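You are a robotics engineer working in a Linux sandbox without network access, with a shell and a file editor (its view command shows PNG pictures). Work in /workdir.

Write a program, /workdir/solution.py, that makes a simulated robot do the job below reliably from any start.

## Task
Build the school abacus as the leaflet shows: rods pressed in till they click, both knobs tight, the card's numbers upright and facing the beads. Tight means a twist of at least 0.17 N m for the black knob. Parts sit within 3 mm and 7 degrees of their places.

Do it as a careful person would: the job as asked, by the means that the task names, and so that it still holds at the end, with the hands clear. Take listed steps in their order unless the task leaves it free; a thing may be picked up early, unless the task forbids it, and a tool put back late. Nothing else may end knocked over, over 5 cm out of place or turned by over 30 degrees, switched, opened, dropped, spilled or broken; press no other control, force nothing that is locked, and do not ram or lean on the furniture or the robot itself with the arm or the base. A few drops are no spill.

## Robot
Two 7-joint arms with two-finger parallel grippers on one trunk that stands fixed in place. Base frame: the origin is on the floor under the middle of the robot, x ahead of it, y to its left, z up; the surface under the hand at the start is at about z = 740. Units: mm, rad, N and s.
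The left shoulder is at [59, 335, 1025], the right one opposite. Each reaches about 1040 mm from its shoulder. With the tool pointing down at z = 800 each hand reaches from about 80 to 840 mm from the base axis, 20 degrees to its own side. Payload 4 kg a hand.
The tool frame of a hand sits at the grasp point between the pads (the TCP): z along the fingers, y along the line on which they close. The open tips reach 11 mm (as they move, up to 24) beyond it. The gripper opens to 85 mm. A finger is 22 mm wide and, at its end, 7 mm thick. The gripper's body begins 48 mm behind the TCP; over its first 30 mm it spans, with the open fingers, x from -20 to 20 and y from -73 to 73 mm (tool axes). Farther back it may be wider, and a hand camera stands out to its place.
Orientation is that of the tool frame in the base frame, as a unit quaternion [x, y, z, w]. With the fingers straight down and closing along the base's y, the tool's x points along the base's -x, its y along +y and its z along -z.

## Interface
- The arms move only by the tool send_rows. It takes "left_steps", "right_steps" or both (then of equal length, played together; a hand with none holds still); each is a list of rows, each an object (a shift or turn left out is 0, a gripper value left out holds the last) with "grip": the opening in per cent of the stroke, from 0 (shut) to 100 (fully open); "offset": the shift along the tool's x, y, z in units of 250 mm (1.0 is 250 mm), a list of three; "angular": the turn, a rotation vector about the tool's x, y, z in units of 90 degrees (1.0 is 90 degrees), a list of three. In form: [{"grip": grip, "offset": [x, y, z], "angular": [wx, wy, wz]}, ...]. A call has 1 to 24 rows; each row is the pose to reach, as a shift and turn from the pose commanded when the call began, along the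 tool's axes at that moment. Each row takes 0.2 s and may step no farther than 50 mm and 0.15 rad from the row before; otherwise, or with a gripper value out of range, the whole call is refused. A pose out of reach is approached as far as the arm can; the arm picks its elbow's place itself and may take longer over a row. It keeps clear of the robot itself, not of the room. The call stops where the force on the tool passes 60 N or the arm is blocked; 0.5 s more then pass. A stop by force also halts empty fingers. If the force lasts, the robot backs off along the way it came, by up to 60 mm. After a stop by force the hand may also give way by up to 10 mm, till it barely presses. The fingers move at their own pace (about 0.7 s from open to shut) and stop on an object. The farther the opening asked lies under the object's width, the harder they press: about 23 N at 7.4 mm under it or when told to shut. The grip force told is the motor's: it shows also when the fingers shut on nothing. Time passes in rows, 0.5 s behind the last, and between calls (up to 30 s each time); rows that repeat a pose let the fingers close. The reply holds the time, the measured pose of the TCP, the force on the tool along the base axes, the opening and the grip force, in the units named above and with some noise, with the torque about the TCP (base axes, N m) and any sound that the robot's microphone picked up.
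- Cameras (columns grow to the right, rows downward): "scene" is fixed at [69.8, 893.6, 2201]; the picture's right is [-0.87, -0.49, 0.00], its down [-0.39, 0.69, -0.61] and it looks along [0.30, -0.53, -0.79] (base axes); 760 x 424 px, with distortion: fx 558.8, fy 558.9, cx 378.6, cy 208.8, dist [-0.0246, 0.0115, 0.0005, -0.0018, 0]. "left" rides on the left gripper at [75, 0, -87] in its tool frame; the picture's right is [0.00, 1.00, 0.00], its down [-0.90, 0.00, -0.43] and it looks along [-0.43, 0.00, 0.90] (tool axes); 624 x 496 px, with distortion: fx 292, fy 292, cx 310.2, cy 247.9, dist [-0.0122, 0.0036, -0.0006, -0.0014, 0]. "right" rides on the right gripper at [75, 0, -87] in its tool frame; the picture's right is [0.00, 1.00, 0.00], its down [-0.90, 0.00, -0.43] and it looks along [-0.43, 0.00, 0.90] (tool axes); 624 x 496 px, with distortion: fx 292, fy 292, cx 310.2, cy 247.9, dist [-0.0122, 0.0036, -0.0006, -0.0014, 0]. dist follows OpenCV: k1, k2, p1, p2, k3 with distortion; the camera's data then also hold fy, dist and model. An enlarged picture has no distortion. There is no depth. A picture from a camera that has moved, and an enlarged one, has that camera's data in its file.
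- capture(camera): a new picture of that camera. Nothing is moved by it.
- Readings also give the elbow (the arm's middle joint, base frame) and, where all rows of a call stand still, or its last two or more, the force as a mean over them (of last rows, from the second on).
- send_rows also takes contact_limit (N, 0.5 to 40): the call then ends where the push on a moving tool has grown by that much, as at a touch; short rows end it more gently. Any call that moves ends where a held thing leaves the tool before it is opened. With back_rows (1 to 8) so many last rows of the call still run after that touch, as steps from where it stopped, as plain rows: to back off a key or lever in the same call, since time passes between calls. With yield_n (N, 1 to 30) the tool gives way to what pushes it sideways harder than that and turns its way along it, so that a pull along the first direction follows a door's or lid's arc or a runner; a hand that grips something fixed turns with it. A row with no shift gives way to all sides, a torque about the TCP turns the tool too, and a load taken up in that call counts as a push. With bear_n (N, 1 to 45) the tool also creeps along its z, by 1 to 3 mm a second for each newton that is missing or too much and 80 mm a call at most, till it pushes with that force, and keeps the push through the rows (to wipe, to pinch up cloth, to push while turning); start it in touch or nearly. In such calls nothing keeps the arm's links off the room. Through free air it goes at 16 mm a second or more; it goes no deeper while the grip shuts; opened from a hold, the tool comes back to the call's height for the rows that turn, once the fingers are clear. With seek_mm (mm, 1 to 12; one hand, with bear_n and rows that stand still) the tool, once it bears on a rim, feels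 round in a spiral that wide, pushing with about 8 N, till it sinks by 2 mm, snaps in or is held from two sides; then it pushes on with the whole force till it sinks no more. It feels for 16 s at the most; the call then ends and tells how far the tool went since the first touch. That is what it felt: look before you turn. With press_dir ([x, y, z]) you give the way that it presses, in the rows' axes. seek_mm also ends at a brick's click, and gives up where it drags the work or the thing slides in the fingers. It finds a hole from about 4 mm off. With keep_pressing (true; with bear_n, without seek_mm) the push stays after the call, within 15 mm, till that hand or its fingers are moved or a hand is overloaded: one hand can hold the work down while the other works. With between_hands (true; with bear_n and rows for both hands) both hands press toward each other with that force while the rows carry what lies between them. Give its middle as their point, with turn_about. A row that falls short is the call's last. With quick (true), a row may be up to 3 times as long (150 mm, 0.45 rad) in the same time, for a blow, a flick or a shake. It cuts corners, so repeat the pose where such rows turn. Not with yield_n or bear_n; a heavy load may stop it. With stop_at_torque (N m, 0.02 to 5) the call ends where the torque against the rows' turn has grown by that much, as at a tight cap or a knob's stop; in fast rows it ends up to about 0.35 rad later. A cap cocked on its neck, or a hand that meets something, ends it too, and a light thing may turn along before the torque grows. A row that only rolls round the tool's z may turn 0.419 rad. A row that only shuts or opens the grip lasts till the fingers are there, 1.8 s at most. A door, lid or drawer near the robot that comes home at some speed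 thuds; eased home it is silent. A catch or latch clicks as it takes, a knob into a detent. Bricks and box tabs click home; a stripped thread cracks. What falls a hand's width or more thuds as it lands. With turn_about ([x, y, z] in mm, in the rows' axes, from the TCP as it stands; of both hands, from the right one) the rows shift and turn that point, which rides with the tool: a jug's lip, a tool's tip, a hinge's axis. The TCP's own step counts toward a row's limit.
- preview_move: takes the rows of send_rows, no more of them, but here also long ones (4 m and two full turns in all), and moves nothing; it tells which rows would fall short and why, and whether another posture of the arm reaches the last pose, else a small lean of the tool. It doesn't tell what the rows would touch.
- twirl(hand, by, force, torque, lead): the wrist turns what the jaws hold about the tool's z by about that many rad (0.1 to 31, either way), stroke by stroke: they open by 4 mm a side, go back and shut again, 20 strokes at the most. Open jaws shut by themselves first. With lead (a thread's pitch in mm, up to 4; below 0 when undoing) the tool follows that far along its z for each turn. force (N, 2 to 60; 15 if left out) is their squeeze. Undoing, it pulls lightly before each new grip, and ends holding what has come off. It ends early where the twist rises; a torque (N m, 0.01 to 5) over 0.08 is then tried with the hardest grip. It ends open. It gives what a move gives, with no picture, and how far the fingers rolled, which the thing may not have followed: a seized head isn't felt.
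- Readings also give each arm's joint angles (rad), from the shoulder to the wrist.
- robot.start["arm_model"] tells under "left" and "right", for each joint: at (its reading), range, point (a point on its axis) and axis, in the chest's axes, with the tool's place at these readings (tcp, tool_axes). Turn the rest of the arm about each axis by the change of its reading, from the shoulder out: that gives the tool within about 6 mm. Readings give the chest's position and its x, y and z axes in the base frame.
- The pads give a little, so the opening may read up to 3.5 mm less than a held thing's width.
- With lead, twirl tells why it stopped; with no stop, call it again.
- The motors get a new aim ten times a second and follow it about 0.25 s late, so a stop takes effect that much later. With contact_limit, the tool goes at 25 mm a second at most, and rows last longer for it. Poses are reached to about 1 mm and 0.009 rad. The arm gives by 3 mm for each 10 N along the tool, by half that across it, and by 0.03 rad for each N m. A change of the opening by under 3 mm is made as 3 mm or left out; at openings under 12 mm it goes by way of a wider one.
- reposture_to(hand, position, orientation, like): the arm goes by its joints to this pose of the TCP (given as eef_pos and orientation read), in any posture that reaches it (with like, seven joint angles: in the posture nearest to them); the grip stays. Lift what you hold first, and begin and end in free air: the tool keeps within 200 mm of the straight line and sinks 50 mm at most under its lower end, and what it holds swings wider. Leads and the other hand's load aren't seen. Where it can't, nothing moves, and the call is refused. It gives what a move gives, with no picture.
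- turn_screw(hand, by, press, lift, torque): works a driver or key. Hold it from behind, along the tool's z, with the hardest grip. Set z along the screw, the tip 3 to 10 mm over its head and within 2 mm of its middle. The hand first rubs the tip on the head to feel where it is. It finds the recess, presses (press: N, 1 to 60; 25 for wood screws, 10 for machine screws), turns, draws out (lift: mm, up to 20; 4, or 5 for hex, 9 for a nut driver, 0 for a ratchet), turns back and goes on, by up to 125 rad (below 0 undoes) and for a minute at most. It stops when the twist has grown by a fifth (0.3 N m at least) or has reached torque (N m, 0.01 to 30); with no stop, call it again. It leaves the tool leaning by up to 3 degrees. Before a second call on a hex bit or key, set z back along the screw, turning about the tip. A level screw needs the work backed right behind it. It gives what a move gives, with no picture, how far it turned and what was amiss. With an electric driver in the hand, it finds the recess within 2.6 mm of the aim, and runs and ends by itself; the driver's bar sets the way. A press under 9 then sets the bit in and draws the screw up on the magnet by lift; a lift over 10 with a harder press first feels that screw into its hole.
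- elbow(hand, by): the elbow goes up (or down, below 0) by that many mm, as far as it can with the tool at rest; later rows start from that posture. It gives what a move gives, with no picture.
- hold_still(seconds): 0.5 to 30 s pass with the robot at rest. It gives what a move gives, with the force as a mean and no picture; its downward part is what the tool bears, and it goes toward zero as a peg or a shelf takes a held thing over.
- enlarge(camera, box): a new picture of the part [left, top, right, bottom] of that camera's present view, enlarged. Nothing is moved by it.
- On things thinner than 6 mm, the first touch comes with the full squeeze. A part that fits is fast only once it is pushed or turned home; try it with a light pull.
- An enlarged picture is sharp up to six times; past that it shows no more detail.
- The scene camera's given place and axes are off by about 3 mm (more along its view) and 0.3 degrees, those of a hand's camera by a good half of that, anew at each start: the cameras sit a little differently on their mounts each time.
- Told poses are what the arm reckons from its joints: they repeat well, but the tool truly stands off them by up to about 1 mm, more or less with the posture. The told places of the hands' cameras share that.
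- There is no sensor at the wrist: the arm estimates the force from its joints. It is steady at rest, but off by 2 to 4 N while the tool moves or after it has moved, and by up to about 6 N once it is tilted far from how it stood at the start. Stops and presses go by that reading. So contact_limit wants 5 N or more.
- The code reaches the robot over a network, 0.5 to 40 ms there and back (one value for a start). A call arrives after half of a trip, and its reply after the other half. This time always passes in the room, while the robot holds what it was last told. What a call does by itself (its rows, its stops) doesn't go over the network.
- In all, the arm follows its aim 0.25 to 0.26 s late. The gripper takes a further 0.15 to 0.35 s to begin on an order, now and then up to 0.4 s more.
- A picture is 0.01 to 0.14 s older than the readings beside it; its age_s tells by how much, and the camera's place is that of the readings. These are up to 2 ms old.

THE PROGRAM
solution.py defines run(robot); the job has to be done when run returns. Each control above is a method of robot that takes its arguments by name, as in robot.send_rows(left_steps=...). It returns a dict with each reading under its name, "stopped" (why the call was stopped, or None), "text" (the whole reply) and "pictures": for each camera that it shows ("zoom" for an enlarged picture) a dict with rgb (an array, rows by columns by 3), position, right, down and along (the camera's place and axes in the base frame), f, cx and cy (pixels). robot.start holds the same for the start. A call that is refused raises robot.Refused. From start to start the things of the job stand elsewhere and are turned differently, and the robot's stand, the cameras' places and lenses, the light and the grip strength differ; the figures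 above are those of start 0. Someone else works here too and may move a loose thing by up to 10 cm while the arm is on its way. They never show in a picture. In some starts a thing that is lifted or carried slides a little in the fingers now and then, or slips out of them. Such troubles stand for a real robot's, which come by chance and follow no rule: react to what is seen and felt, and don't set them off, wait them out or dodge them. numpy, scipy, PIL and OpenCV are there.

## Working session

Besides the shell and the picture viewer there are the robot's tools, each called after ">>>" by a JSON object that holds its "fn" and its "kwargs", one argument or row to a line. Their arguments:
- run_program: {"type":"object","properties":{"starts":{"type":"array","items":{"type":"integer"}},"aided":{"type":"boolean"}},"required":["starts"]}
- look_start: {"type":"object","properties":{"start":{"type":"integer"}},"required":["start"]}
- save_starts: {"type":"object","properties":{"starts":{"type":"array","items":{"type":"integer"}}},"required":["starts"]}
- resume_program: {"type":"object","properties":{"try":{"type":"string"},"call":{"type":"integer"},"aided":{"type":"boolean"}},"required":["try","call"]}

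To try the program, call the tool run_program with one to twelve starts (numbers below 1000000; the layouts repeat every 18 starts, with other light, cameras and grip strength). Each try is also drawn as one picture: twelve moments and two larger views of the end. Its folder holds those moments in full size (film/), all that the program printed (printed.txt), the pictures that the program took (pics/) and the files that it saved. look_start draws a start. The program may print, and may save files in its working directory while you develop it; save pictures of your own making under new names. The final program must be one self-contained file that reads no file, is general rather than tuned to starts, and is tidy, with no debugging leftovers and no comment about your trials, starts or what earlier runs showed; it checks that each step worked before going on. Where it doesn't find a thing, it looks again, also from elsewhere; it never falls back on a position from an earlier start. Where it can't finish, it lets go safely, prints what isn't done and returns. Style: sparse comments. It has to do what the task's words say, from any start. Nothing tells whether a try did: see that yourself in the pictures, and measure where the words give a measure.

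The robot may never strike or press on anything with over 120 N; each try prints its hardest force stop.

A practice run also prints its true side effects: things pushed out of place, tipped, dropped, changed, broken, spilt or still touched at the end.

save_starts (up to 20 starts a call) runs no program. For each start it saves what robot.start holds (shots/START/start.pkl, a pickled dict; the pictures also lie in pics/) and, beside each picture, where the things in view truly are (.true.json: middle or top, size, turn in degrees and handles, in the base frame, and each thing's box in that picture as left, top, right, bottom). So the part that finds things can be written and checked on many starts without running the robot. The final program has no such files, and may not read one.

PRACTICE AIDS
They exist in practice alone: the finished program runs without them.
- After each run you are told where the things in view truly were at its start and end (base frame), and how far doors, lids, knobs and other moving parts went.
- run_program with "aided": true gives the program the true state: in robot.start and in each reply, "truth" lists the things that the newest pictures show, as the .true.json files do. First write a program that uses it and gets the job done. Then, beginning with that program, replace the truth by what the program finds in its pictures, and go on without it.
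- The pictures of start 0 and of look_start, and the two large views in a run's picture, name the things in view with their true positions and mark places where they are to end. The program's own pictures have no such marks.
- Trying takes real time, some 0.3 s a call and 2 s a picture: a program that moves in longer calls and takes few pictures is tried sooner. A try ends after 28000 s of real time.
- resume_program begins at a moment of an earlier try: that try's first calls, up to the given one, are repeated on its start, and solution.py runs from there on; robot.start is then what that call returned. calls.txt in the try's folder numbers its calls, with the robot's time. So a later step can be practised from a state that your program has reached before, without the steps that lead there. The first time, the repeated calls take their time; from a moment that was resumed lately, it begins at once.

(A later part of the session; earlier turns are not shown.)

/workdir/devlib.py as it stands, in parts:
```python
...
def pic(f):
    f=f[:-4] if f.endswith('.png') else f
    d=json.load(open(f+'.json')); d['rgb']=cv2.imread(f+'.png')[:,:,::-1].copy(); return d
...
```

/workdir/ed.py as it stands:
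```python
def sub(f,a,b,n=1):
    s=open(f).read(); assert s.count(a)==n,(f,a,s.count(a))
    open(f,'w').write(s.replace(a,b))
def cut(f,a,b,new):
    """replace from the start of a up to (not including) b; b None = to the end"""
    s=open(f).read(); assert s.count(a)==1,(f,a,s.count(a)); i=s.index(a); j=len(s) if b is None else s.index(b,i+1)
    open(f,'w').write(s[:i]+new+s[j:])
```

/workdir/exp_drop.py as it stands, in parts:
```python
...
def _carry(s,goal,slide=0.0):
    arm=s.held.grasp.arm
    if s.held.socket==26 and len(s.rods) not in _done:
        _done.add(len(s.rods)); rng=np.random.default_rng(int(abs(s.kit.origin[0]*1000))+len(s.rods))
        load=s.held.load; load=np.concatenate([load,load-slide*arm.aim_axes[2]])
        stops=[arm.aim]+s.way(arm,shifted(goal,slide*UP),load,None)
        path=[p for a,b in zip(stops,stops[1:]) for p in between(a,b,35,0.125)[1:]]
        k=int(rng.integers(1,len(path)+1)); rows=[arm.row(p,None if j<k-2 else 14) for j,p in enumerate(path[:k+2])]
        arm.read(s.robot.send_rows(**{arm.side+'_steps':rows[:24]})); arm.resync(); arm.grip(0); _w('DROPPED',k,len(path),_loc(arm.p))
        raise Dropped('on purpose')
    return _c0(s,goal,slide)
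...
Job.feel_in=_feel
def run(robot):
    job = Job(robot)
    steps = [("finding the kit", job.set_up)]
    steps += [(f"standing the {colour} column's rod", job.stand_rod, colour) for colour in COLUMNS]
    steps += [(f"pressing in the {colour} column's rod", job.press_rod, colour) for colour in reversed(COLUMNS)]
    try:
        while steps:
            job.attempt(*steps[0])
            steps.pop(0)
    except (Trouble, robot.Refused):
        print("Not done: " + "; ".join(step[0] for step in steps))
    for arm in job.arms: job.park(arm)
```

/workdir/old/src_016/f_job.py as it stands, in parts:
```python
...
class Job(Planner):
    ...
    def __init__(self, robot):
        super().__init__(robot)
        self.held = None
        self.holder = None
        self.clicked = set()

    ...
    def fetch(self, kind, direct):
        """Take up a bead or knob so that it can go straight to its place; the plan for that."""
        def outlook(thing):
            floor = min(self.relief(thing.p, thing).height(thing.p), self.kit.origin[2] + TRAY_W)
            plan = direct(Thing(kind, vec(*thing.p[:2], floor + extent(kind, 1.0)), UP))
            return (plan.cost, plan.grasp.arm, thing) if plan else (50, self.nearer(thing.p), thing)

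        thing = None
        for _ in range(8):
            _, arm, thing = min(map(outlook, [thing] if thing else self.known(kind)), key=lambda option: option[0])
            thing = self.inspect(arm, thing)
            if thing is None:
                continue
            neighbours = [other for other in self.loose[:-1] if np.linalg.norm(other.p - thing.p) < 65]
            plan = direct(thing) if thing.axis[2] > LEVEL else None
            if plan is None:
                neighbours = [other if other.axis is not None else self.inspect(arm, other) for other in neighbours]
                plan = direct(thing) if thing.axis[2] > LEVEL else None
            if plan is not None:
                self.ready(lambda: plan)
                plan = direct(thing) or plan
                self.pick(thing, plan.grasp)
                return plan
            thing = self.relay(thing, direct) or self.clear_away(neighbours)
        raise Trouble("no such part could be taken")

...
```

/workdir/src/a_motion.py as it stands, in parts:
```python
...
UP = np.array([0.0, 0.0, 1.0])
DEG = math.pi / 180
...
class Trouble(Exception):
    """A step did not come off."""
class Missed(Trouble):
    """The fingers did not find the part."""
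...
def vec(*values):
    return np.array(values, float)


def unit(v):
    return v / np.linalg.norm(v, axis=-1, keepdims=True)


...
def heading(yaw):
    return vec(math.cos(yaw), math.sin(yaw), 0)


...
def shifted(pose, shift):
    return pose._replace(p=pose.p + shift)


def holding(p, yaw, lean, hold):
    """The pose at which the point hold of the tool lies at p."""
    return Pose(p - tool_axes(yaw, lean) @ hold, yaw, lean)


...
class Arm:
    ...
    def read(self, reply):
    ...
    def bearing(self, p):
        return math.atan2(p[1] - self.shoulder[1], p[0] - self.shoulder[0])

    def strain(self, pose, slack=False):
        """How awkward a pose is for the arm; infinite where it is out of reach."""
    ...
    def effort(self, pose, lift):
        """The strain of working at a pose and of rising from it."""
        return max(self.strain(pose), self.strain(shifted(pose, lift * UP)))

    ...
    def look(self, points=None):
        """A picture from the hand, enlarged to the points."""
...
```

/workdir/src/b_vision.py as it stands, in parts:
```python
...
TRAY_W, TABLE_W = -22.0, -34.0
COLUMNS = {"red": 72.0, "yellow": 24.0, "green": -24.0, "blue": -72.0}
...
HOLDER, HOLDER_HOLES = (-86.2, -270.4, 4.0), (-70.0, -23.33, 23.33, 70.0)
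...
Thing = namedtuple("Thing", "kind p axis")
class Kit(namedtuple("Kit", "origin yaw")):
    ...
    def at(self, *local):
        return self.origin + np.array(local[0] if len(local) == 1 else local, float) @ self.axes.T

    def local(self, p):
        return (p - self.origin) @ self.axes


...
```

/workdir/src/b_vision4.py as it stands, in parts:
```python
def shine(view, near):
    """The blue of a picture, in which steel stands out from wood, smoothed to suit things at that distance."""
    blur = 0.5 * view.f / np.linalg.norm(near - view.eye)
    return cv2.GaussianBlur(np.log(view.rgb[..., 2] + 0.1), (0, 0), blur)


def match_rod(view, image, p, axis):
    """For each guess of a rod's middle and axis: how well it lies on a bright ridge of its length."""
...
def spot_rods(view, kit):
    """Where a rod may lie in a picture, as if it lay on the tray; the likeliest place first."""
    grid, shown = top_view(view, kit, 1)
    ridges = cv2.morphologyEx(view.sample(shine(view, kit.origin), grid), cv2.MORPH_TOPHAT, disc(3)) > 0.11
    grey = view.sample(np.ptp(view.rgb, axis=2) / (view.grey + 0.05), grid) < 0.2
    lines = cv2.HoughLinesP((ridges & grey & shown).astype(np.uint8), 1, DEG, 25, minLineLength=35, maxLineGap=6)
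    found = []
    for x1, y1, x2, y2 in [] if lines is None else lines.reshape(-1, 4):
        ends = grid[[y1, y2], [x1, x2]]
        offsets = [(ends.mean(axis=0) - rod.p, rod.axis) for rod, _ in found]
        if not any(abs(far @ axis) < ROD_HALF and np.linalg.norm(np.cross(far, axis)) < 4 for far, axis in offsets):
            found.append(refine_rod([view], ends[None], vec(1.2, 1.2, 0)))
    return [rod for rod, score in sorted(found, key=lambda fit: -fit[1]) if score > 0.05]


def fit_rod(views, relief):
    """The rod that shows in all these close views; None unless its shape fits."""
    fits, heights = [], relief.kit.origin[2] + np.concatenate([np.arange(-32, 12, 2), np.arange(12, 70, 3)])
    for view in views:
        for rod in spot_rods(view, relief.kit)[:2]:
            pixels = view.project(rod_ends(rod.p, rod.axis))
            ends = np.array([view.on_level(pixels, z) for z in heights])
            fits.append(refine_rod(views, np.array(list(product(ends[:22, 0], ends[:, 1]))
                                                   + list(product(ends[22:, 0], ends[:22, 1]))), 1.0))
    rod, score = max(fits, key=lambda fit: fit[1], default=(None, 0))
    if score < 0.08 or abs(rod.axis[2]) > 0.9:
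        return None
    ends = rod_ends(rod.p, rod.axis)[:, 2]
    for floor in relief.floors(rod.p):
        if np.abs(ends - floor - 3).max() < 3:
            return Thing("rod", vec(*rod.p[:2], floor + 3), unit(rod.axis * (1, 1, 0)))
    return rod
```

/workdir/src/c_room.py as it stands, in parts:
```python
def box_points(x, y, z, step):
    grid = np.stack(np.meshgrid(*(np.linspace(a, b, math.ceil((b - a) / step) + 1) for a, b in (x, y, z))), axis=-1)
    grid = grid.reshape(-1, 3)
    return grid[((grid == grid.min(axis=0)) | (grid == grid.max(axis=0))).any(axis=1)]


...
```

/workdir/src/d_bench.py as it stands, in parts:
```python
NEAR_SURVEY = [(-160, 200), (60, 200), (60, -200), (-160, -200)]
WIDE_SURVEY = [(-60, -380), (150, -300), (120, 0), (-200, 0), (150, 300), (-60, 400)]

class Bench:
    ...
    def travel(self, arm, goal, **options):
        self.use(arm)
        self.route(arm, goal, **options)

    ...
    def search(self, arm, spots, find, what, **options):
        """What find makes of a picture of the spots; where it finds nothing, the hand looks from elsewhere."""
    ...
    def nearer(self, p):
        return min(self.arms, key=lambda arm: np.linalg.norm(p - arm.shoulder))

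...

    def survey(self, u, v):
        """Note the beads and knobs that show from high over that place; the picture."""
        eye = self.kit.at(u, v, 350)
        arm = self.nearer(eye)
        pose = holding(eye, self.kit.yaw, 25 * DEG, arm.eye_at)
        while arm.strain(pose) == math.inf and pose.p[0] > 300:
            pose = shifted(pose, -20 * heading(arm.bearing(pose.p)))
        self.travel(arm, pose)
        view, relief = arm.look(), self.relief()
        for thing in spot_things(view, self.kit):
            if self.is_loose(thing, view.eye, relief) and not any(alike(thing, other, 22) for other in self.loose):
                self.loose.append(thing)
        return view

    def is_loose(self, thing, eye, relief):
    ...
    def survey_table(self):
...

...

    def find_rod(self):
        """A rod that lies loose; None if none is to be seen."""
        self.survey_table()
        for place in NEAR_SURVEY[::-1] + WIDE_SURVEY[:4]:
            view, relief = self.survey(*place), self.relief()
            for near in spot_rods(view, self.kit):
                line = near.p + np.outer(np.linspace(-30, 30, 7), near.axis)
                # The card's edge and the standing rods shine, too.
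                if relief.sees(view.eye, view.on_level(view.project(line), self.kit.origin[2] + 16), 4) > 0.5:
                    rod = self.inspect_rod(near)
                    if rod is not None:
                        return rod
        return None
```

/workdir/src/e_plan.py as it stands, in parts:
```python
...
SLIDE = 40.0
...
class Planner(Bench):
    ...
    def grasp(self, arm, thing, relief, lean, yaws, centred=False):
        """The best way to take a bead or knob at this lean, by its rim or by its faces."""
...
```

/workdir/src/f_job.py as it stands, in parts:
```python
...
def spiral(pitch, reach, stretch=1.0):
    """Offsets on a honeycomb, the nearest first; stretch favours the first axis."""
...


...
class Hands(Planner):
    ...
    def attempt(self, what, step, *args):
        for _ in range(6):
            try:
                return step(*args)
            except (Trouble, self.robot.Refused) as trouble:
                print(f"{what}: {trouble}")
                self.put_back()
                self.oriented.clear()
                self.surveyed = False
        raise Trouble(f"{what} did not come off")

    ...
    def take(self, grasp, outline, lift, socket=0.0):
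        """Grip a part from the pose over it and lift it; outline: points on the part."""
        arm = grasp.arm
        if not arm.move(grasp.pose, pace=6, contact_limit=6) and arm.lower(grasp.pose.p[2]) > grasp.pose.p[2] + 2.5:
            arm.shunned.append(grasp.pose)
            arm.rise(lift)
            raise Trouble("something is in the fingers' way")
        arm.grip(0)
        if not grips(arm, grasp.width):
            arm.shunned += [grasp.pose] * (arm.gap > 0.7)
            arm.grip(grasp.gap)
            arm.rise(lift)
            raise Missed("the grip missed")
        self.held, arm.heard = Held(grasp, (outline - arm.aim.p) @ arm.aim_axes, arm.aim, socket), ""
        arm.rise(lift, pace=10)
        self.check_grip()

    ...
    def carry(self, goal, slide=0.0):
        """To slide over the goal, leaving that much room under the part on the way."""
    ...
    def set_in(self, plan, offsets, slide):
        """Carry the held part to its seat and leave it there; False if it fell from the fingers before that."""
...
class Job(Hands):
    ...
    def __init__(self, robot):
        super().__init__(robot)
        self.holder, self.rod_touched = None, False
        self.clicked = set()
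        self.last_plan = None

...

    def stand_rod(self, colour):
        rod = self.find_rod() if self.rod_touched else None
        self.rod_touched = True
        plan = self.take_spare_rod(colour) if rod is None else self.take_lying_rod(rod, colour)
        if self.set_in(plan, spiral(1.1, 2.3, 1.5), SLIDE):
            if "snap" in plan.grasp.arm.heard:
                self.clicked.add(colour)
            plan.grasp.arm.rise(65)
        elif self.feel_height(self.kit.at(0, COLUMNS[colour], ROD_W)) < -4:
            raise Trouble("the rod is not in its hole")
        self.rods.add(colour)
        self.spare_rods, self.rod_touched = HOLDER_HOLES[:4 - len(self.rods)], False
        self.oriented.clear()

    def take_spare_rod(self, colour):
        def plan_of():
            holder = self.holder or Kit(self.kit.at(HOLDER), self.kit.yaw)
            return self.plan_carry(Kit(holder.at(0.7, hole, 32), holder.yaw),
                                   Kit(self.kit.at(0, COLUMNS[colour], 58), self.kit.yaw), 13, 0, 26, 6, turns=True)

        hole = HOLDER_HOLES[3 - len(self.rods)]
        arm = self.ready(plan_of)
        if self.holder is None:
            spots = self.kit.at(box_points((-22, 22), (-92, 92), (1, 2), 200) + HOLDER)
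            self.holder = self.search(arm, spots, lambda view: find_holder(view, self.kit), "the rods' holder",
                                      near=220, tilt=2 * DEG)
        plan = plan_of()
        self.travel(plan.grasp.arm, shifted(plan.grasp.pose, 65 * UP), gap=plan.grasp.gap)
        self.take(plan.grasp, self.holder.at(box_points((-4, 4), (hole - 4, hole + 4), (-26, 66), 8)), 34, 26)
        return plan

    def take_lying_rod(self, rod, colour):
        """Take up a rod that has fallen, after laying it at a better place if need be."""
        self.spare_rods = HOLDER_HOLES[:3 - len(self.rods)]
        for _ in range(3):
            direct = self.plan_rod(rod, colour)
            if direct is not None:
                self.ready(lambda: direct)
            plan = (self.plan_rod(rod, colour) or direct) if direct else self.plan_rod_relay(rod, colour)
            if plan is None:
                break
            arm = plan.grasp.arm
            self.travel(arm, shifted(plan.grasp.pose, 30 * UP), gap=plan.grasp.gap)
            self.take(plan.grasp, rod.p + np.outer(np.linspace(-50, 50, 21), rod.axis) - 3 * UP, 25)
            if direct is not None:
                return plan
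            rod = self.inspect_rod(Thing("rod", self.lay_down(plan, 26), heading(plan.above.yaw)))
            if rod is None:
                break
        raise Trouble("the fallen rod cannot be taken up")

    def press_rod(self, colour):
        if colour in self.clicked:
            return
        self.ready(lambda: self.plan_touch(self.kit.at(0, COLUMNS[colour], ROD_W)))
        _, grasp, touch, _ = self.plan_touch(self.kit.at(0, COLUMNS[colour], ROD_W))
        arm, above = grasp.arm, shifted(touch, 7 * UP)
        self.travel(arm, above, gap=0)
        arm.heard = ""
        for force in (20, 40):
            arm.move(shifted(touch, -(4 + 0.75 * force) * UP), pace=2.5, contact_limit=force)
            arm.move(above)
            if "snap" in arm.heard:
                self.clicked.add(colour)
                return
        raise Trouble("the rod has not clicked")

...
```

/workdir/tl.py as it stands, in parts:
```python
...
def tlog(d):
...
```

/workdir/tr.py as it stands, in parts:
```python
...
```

View /workdir/tmp/a.png

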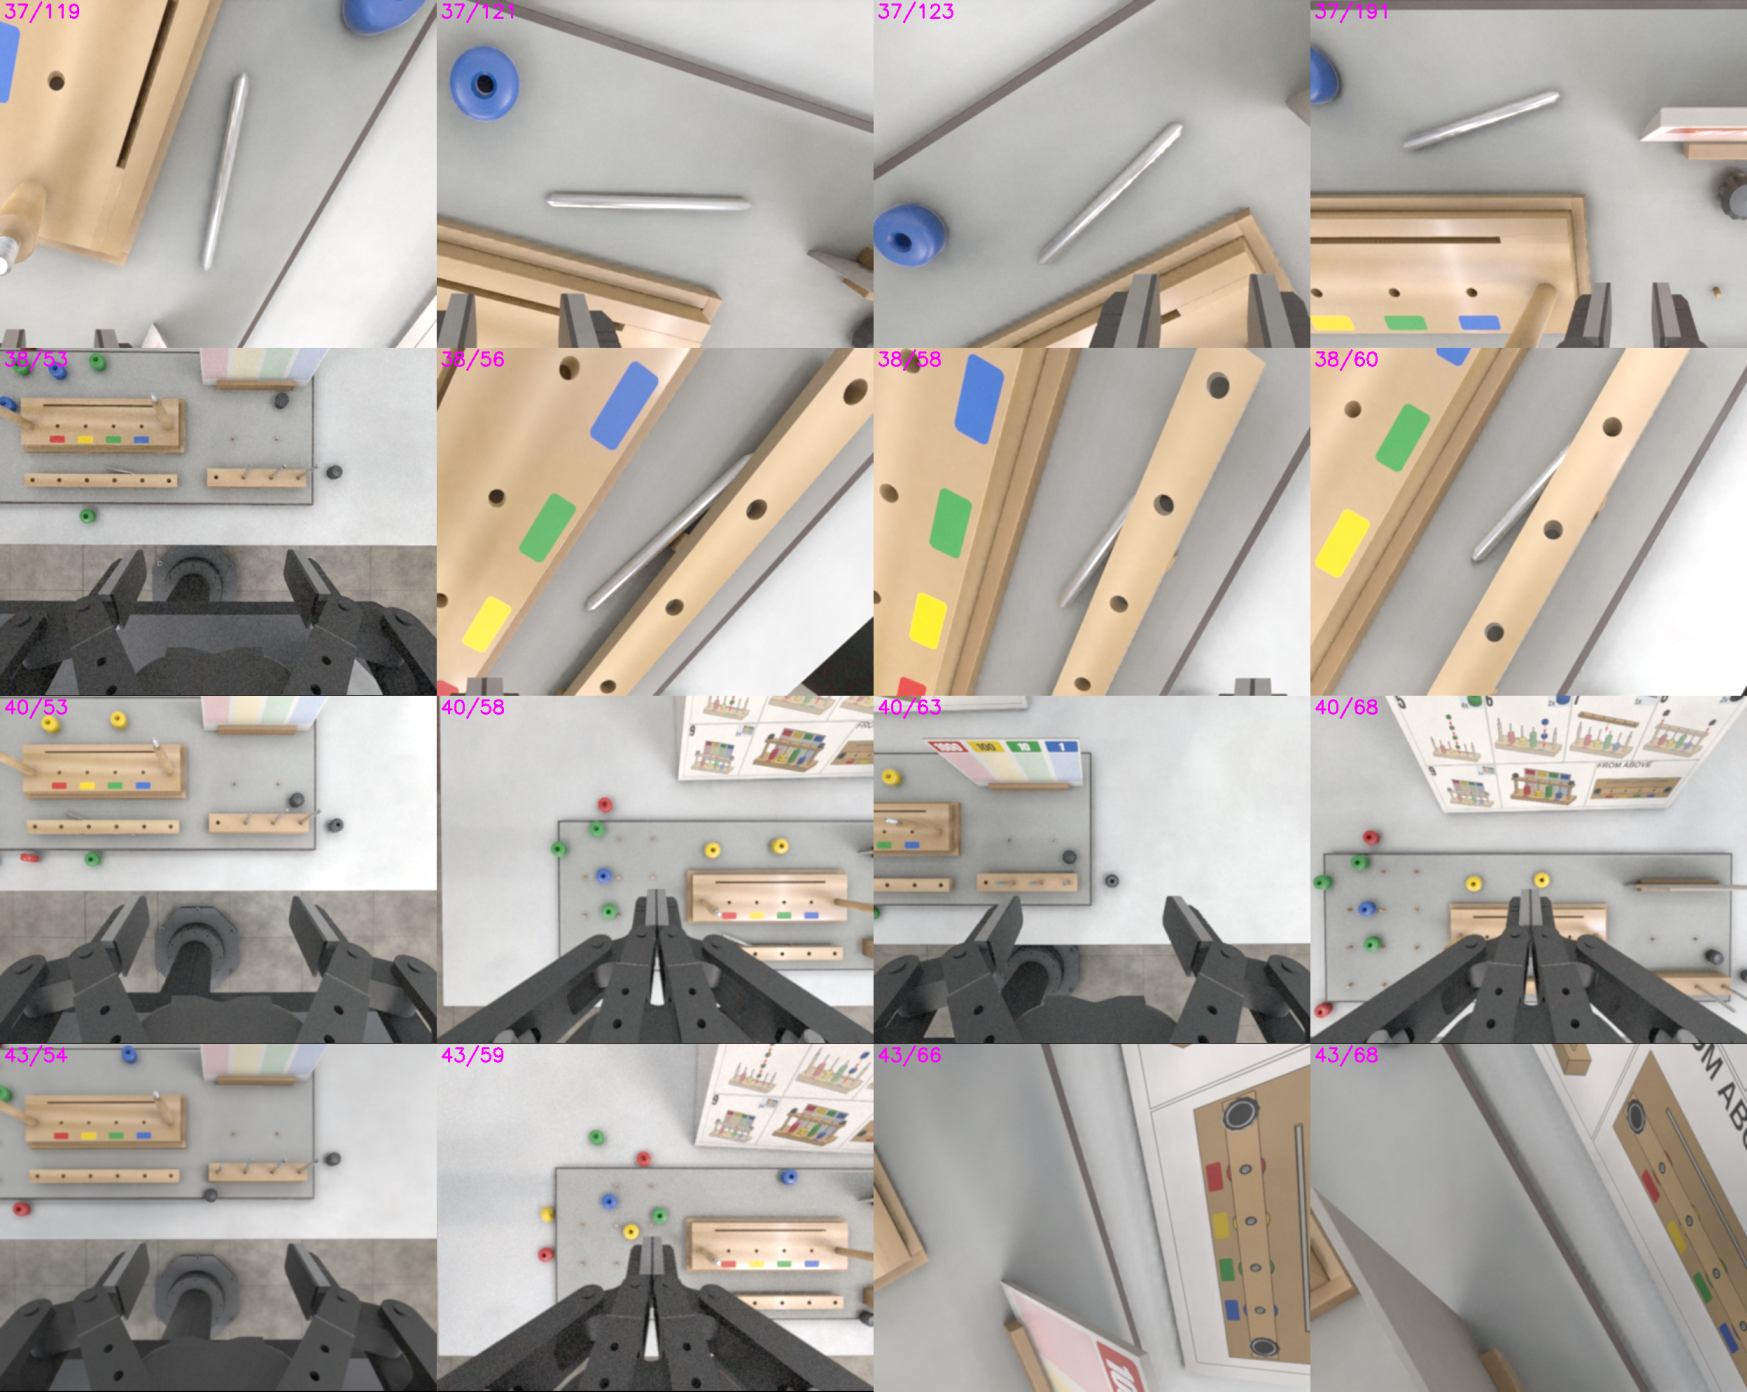

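```bash
cd /workdir; python3 tr.py 021_start37 171 176 | cut -c1-200; python3 tr.py 021_start37 110 118 | cut -c1-200; cat > t_rod.py <<'E'
from tl import *
import devlib,re,pickle
_r=refine_rod
def rr(v,e,s):
    r=_r(v,e,s)
    if len(v)>1: SC.append(r)
    return r
devlib.refine_rod=rr
class R:
    def __init__(s,kit): s.kit=kit
    def floors(s,p): return []
for d in sys.argv[1:]:
    L=tlog(d); done=set()
    for l in open(glob.glob(f'runs/*{d}/trace.txt')[0]):
        m=re.search(r'fit_rod pic(\d+)',l)
        if not m: continue
        nos=[n for n in L if n>=int(m[1])][:3]; vs=[L[n]['view'] for n in nos]; SC=[]
        fit_rod(vs,R(L[nos[0]]['kit']))
        if not SC: print(d,nos,None); continue
        r,sc=max(SC,key=lambda x:x[1]); T=[t for n in nos for t in L[n]['truth'] if 'rod' in t['name']]
        t=min(T,key=lambda t:np.linalg.norm(r.p-t['centre'])) if T else None
        each=[float(match_rod(v,shine(v,r.p),r.p[None],r.axis[None])[0]) for v in vs]
        print(d,nos[0],'%.2f'%sc,np.round(each,2),t and np.round(r.p-t['centre'],1),'tilt %.1f'%(math.asin(r.axis[2])/DEG),t and t['tilt'],flush=True)
E
python3 t_rod.py 021_start37 021_start38 021_start43
```

```text
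 171 358 spot_rods pic167 rod(90.6 -94.2 -20.0) t90/105
 171 358 spot_rods pic169 rod(106.9 -227.2 -20.0) t90/90 rod(91.3 -94.2 -20.0) t90/107 rod(100.5 -243.2 -20.0) t90/90
 171 358 spot_rods pic171 rod(88.5 -91.3 -20.0) t90/104
 171 358 fit_rod pic167 -> rod(91.0 -92.2 -14.4) t87/104 err=[ 1.5 -1.8 4.6] t90
 171 358 find_rod = rod(91.0 -92.2 -14.4) t87/104
 171 358 plan_rod_relay = P[c0.6 G[r c1.1 (91.2 -93.0 1.6) y104 l3 hold[-0. -0. 16.9] gap18] above (90.0 -90.0 17.9) y105 l0 sink 20]
 172 370 take G[r c1.1 (91.2 -93.0 1.6) y104 l3 hold[-0. -0. 16.9] gap18] . 25
 174 373 grip = 0 -> 5.9 at (91.0 -93.1 2.5) F[-1. 2.4 3.4]
 175 374 XX take Dropped('the part has slipped out of the fingers')
 175 374 put_back
 176 376 grip = 18 -> 18.1 at (90.3 -93.2 26.1) F[0.1 2. 1. ]
 110 234 take G[r c1.1 (11.7 30.8 23.4) y63 l3 hold[-0.2 -0. 19.6] gap18] . 25
 112 237 grip = 0 -> 5.9 at (12.0 31.1 24.5) F[-0.7 0.3 6.5]
 113 238 carry (90.4 -91.5 20.6) y105 l5
 115 242 lower = (90.2 -91.0 3.5) z777.5 (asked 774.6) F[-2. -0.6 5.6] gap5.9
 116 243 grip = 26 -> 25.9 at (90.0 -90.9 3.4) F[-0.3 -0.2 0.1]
021_start37 56 0.18 [0.19 0.16 0.17] [-0.6  1.6  1.5] tilt 0.2 90
021_start37 105 0.21 [0.18 0.27 0.16] [0.2 0.7 1.9] tilt -1.8 90
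021_start37 119 0.20 [0.19 0.19 0.2 ] [ 0.1 -2.1  4.9] tilt 1.9 90
021_start37 135 0.20 [0.21 0.2  0.18] [0.6 1.3 3.2] tilt -1.3 90
021_start37 149 0.20 [0.19 0.18 0.21] [ 0.7 -1.5  4.6] tilt 1.6 90
021_start37 167 0.20 [0.21 0.2  0.2 ] [ 1.5 -1.8  4.2] tilt 3.4 90
021_start37 191 0.22 [0.21 0.21 0.23] [-0.3  0.   1.8] tilt -0.3 90
021_start37 238 0.23 [0.18 0.26 0.23] [0.5 1.1 1.6] tilt -0.7 90
021_start37 252 0.19 [0.2  0.2  0.18] [1.2 0.4 3.3] tilt -1.0 90
021_start37 267 0.20 [0.21 0.21 0.19] [-0.1  1.   3.9] tilt -0.8 90
021_start37 281 0.19 [0.2  0.2  0.18] [0.5 0.9 2.7] tilt -1.3 90
021_start37 299 0.20 [0.2 0.2 0.2] [ 0.1 -2.   1.2] tilt 1.1 90
021_start38 56 0.19 [0.25 0.17 0.16] [1.3 1.5 1. ] tilt -1.1 90
021_start38 77 0.20 [0.25 0.17 0.16] [1.2 1.3 0.8] tilt -0.7 90
021_start38 98 0.19 [0.25 0.17 0.15] [1.6 1.6 1.3] tilt -1.4 90
021_start38 119 0.20 [0.26 0.18 0.17] [1.3 0.9 1. ] tilt -2.0 90
021_start38 140 0.20 [0.25 0.18 0.16] [1.1 0.6 0.9] tilt -1.3 90
021_start43 66 0.12 [0.11 0.12 0.14] [268.3  51.3 -48.7] tilt -1.3 6
021_start43 86 0.13 [0.15 0.22 0.  ] [256.2  38.7 -32.6] tilt 7.7 2
021_start43 110 0.09 [0.11 0.01 0.14] [268.9  46.9 -49.5] tilt 0.1 6
021_start43 120 0.13 [0.09 0.11 0.18] [262.4  35.2 -47.9] tilt 1.3 2
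021_start43 144 0.08 [0.15 0.03 0.07] [227.3   0.7 -43.8] tilt 6.3 2
021_start43 174 0.12 [ 0.17  0.18 -0.  ] [264.1  20.6 -40.2] tilt -11.2 6
```

```bash
cd /workdir; python3 - <<'E'
from ed import *
B='src/d_bench.py'; P='src/e_plan.py'; J='src/f_job.py'; V='src/b_vision4.py'
cut(V,"    if score < 0.08 or",None,'''    if score < 0.14 or abs(rod.axis[2]) > 0.9:
        return None
    # The shine lies over the rod's middle.
    rod = rod._replace(p=rod.p - 2.4 * UP)
    floors = [floor for floor in relief.floors(rod.p) if abs(rod.p[2] - floor - 3) < 4 and abs(rod.axis[2]) < 0.075]
    return Thing("rod", vec(*rod.p[:2], max(floors) + 3), unit(rod.axis * (1, 1, 0))) if floors else rod
''')
sub(V,"if score > 0.05]","if score > 0.05 and kit.local(rod.p)[0] < 135]")
sub(V,"1, DEG, 25, minLineLength=35, maxLineGap=6)","1, DEG, 20, minLineLength=28, maxLineGap=6)")
cut(B,"    def survey(self, u, v):","        for thing in spot_things",'''    def overlook(self, u, v):
        """Bring a camera high over that place, looking down; the arm that has it."""
        eye = self.kit.at(u, v, 350)
        arm = self.nearer(eye)
        pose = holding(eye, self.kit.yaw, 25 * DEG, arm.eye_at)
        while arm.strain(pose) == math.inf and pose.p[0] > 300:
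            pose = shifted(pose, -20 * heading(arm.bearing(pose.p)))
        self.travel(arm, pose)
        return arm

    def survey(self, u, v):
        view, relief = self.overlook(u, v).look(), self.relief()
''')
sub(B,"                self.loose.append(thing)\n        return view\n","                self.loose.append(thing)\n")
cut(B,"    def find_rod(self):","            for near in spot_rods",'''    def find_rod(self):
        """A rod that lies loose; None if none is to be seen."""
        self.survey_table()
        for u, v in ROD_SURVEY:
            view = self.overlook(u, v).look(self.kit.at([(u - 40, v - 200, TRAY_W), (u + 230, v + 200, TRAY_W)]))
            relief = self.relief()
''')
sub(B,"WIDE_SURVEY = [","ROD_SURVEY = [(-62, -250), (-62, 30), (-190, 0), (-190, -300), (-120, 300), (-120, -480)]\nWIDE_SURVEY = [")
cut(J,"        rod = self.find_rod() if self.rod_touched","        if self.set_in(plan, spiral(1.1",'''        astray = len(self.rods) + len(self.spare_rods) < len(COLUMNS)
        rod = self.find_rod() if astray else None
        plan = self.take_spare_rod(colour) if rod is None else self.take_lying_rod(rod, colour)
''')
sub(J,"        self.spare_rods, self.rod_touched = HOLDER_HOLES[:4 - len(self.rods)], False\n","        self.spare_rods = HOLDER_HOLES[:4 - len(self.rods)]\n")
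sub(J,"self.holder, self.rod_touched = None, False","self.holder = None")
sub(J,'''        self.spare_rods = HOLDER_HOLES[:3 - len(self.rods)]
        for _ in range(3):''','''        for _ in range(3):''')
sub(J,'''        hole = HOLDER_HOLES[3 - len(self.rods)]
''','''        self.spare_rods = HOLDER_HOLES[:4 - len(self.rods)]
        hole = self.spare_rods[-1]
''')
sub(J,'''        self.take(plan.grasp, self.holder.at(box_points((-4, 4), (hole - 4, hole + 4), (-26, 66), 8)), 34, 26)
        return plan
''','''        try:
            self.take(plan.grasp, self.holder.at(box_points((-4, 4), (hole - 4, hole + 4), (-26, 66), 8)), 34, 26)
        except Missed:
            self.spare_rods = self.spare_rods[:-1]
            raise
        # The way leads behind the post, not over the narrow gap in front of the base.
        via = plan.above._replace(p=self.kit.at(45, -150, plan.above.p[2] - self.kit.origin[2] + 12))
        if plan.grasp.arm.effort(via, SLIDE + 30) < 1:
            self.carry(via, SLIDE)
        return plan
''')
sub(J,'''            raise Trouble("something is in the fingers' way")''','''            raise Missed("something is in the fingers' way")''')
sub(J,"        for _ in range(6):\n            try:\n                return step","        for _ in range(8):\n            try:\n                return step")
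sub('exp_drop.py',"    if s.held.socket==26 and len(s.rods) not in _done:","    if s.held.socket==26 and len(s.rods) not in _done and (abs(s.kit.local(goal.p)[0])<20 or np.random.default_rng(int(s.kit.origin[1]*1000)%9973+len(s.rods)).random()<0.5):")
E
python3 - <<'E'
import re
s=open('/workdir/src/f_job.py').read(); i=s.index('    def stand_rod'); print(s[i:s.index('    def press_rod')])
E
```

```text
    def stand_rod(self, colour):
        astray = len(self.rods) + len(self.spare_rods) < len(COLUMNS)
        rod = self.find_rod() if astray else None
        plan = self.take_spare_rod(colour) if rod is None else self.take_lying_rod(rod, colour)
        if self.set_in(plan, spiral(1.1, 2.3, 1.5), SLIDE):
            if "snap" in plan.grasp.arm.heard:
                self.clicked.add(colour)
            plan.grasp.arm.rise(65)
        elif self.feel_height(self.kit.at(0, COLUMNS[colour], ROD_W)) < -4:
            raise Trouble("the rod is not in its hole")
        self.rods.add(colour)
        self.spare_rods = HOLDER_HOLES[:4 - len(self.rods)]
        self.oriented.clear()

    def take_spare_rod(self, colour):
        def plan_of():
            holder = self.holder or Kit(self.kit.at(HOLDER), self.kit.yaw)
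            return self.plan_carry(Kit(holder.at(0.7, hole, 32), holder.yaw),
                                   Kit(self.kit.at(0, COLUMNS[colour], 58), self.kit.yaw), 13, 0, 26, 6, turns=True)

        self.spare_rods = HOLDER_HOLES[:4 - len(self.rods)]
        hole = self.spare_rods[-1]
        arm = self.ready(plan_of)
        if self.holder is None:
            spots = self.kit.at(box_points((-22, 22), (-92, 92), (1, 2), 200) + HOLDER)
            self.holder = self.search(arm, spots, lambda view: find_holder(view, self.kit), "the rods' holder",
                                      near=220, tilt=2 * DEG)
        plan = plan_of()
        self.travel(plan.grasp.arm, shifted(plan.grasp.pose, 65 * UP), gap=plan.grasp.gap)
        try:
            self.take(plan.grasp, self.holder.at(box_points((-4, 4), (hole - 4, hole + 4), (-26, 66), 8)), 34, 26)
        except Missed:
            self.spare_rods = self.spare_rods[:-1]
            raise
        # The way leads behind the post, not over the narrow gap in front of the base.
        via = plan.above._replace(p=self.kit.at(45, -150, plan.above.p[2] - self.kit.origin[2] + 12))
        if plan.grasp.arm.effort(via, SLIDE + 30) < 1:
            self.carry(via, SLIDE)
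        return plan

    def take_lying_rod(self, rod, colour):
        """Take up a rod that has fallen, after laying it at a better place if need be."""
        for _ in range(3):
            direct = self.plan_rod(rod, colour)
            if direct is not None:
                self.ready(lambda: direct)
            plan = (self.plan_rod(rod, colour) or direct) if direct else self.plan_rod_relay(rod, colour)
            if plan is None:
                break
            arm = plan.grasp.arm
            self.travel(arm, shifted(plan.grasp.pose, 30 * UP), gap=plan.grasp.gap)
            self.take(plan.grasp, rod.p + np.outer(np.linspace(-50, 50, 21), rod.axis) - 3 * UP, 25)
            if direct is not None:
                return plan
            rod = self.inspect_rod(Thing("rod", self.lay_down(plan, 26), heading(plan.above.yaw)))
            if rod is None:
                break
        raise Trouble("the fallen rod cannot be taken up")
```

```bash
cd /workdir; python3 - <<'E'
from ed import *
cut('exp_drop.py','def run(robot):',None,'')
sub('exp_drop.py',"len(s.rods) not in _done and (","len(s.rods) not in _done and (len(s.rods)+int(s.kit.origin[0]*1000))%2 and (")
E
cat exp_drop.py | head -12; python3 fake.py "[3]" 1; cat src/*.py exp_drop.py trace.py > solution.py; python3 -m pyflakes solution.py 2>&1 | head
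```

```text
_c0=Job.carry; _done=set()
def _carry(s,goal,slide=0.0):
    arm=s.held.grasp.arm
    if s.held.socket==26 and len(s.rods) not in _done and (len(s.rods)+int(s.kit.origin[0]*1000))%2 and (abs(s.kit.local(goal.p)[0])<20 or np.random.default_rng(int(s.kit.origin[1]*1000)%9973+len(s.rods)).random()<0.5):
        _done.add(len(s.rods)); rng=np.random.default_rng(int(abs(s.kit.origin[0]*1000))+len(s.rods))
        load=s.held.load; load=np.concatenate([load,load-slide*arm.aim_axes[2]])
        stops=[arm.aim]+s.way(arm,shifted(goal,slide*UP),load,None)
        path=[p for a,b in zip(stops,stops[1:]) for p in between(a,b,35,0.125)[1:]]
        k=int(rng.integers(1,len(path)+1)); rows=[arm.row(p,None if j<k-2 else 14) for j,p in enumerate(path[:k+2])]
        arm.read(s.robot.send_rows(**{arm.side+'_steps':rows[:24]})); arm.resync(); arm.grip(0); _w('DROPPED',k,len(path),_loc(arm.p))
3 [602. -10.] sim 607 cpu 76 calls 314 r10 r0 r0 r0 l0 [red [-141  173] tilt 51 down 10 c5.7 7s] r50(4) r10 l20 l0 l0 l0 l0 l0 l20 l0 l0 r0 r0 [knob [ -26 -325] tilt 180 down -35 c11.4 3s] r50 [knob [-100 -100] tilt 90 down -35 c3.2 1s] r50 l0 r10(9)
python3.13: No module named pyflakes
```

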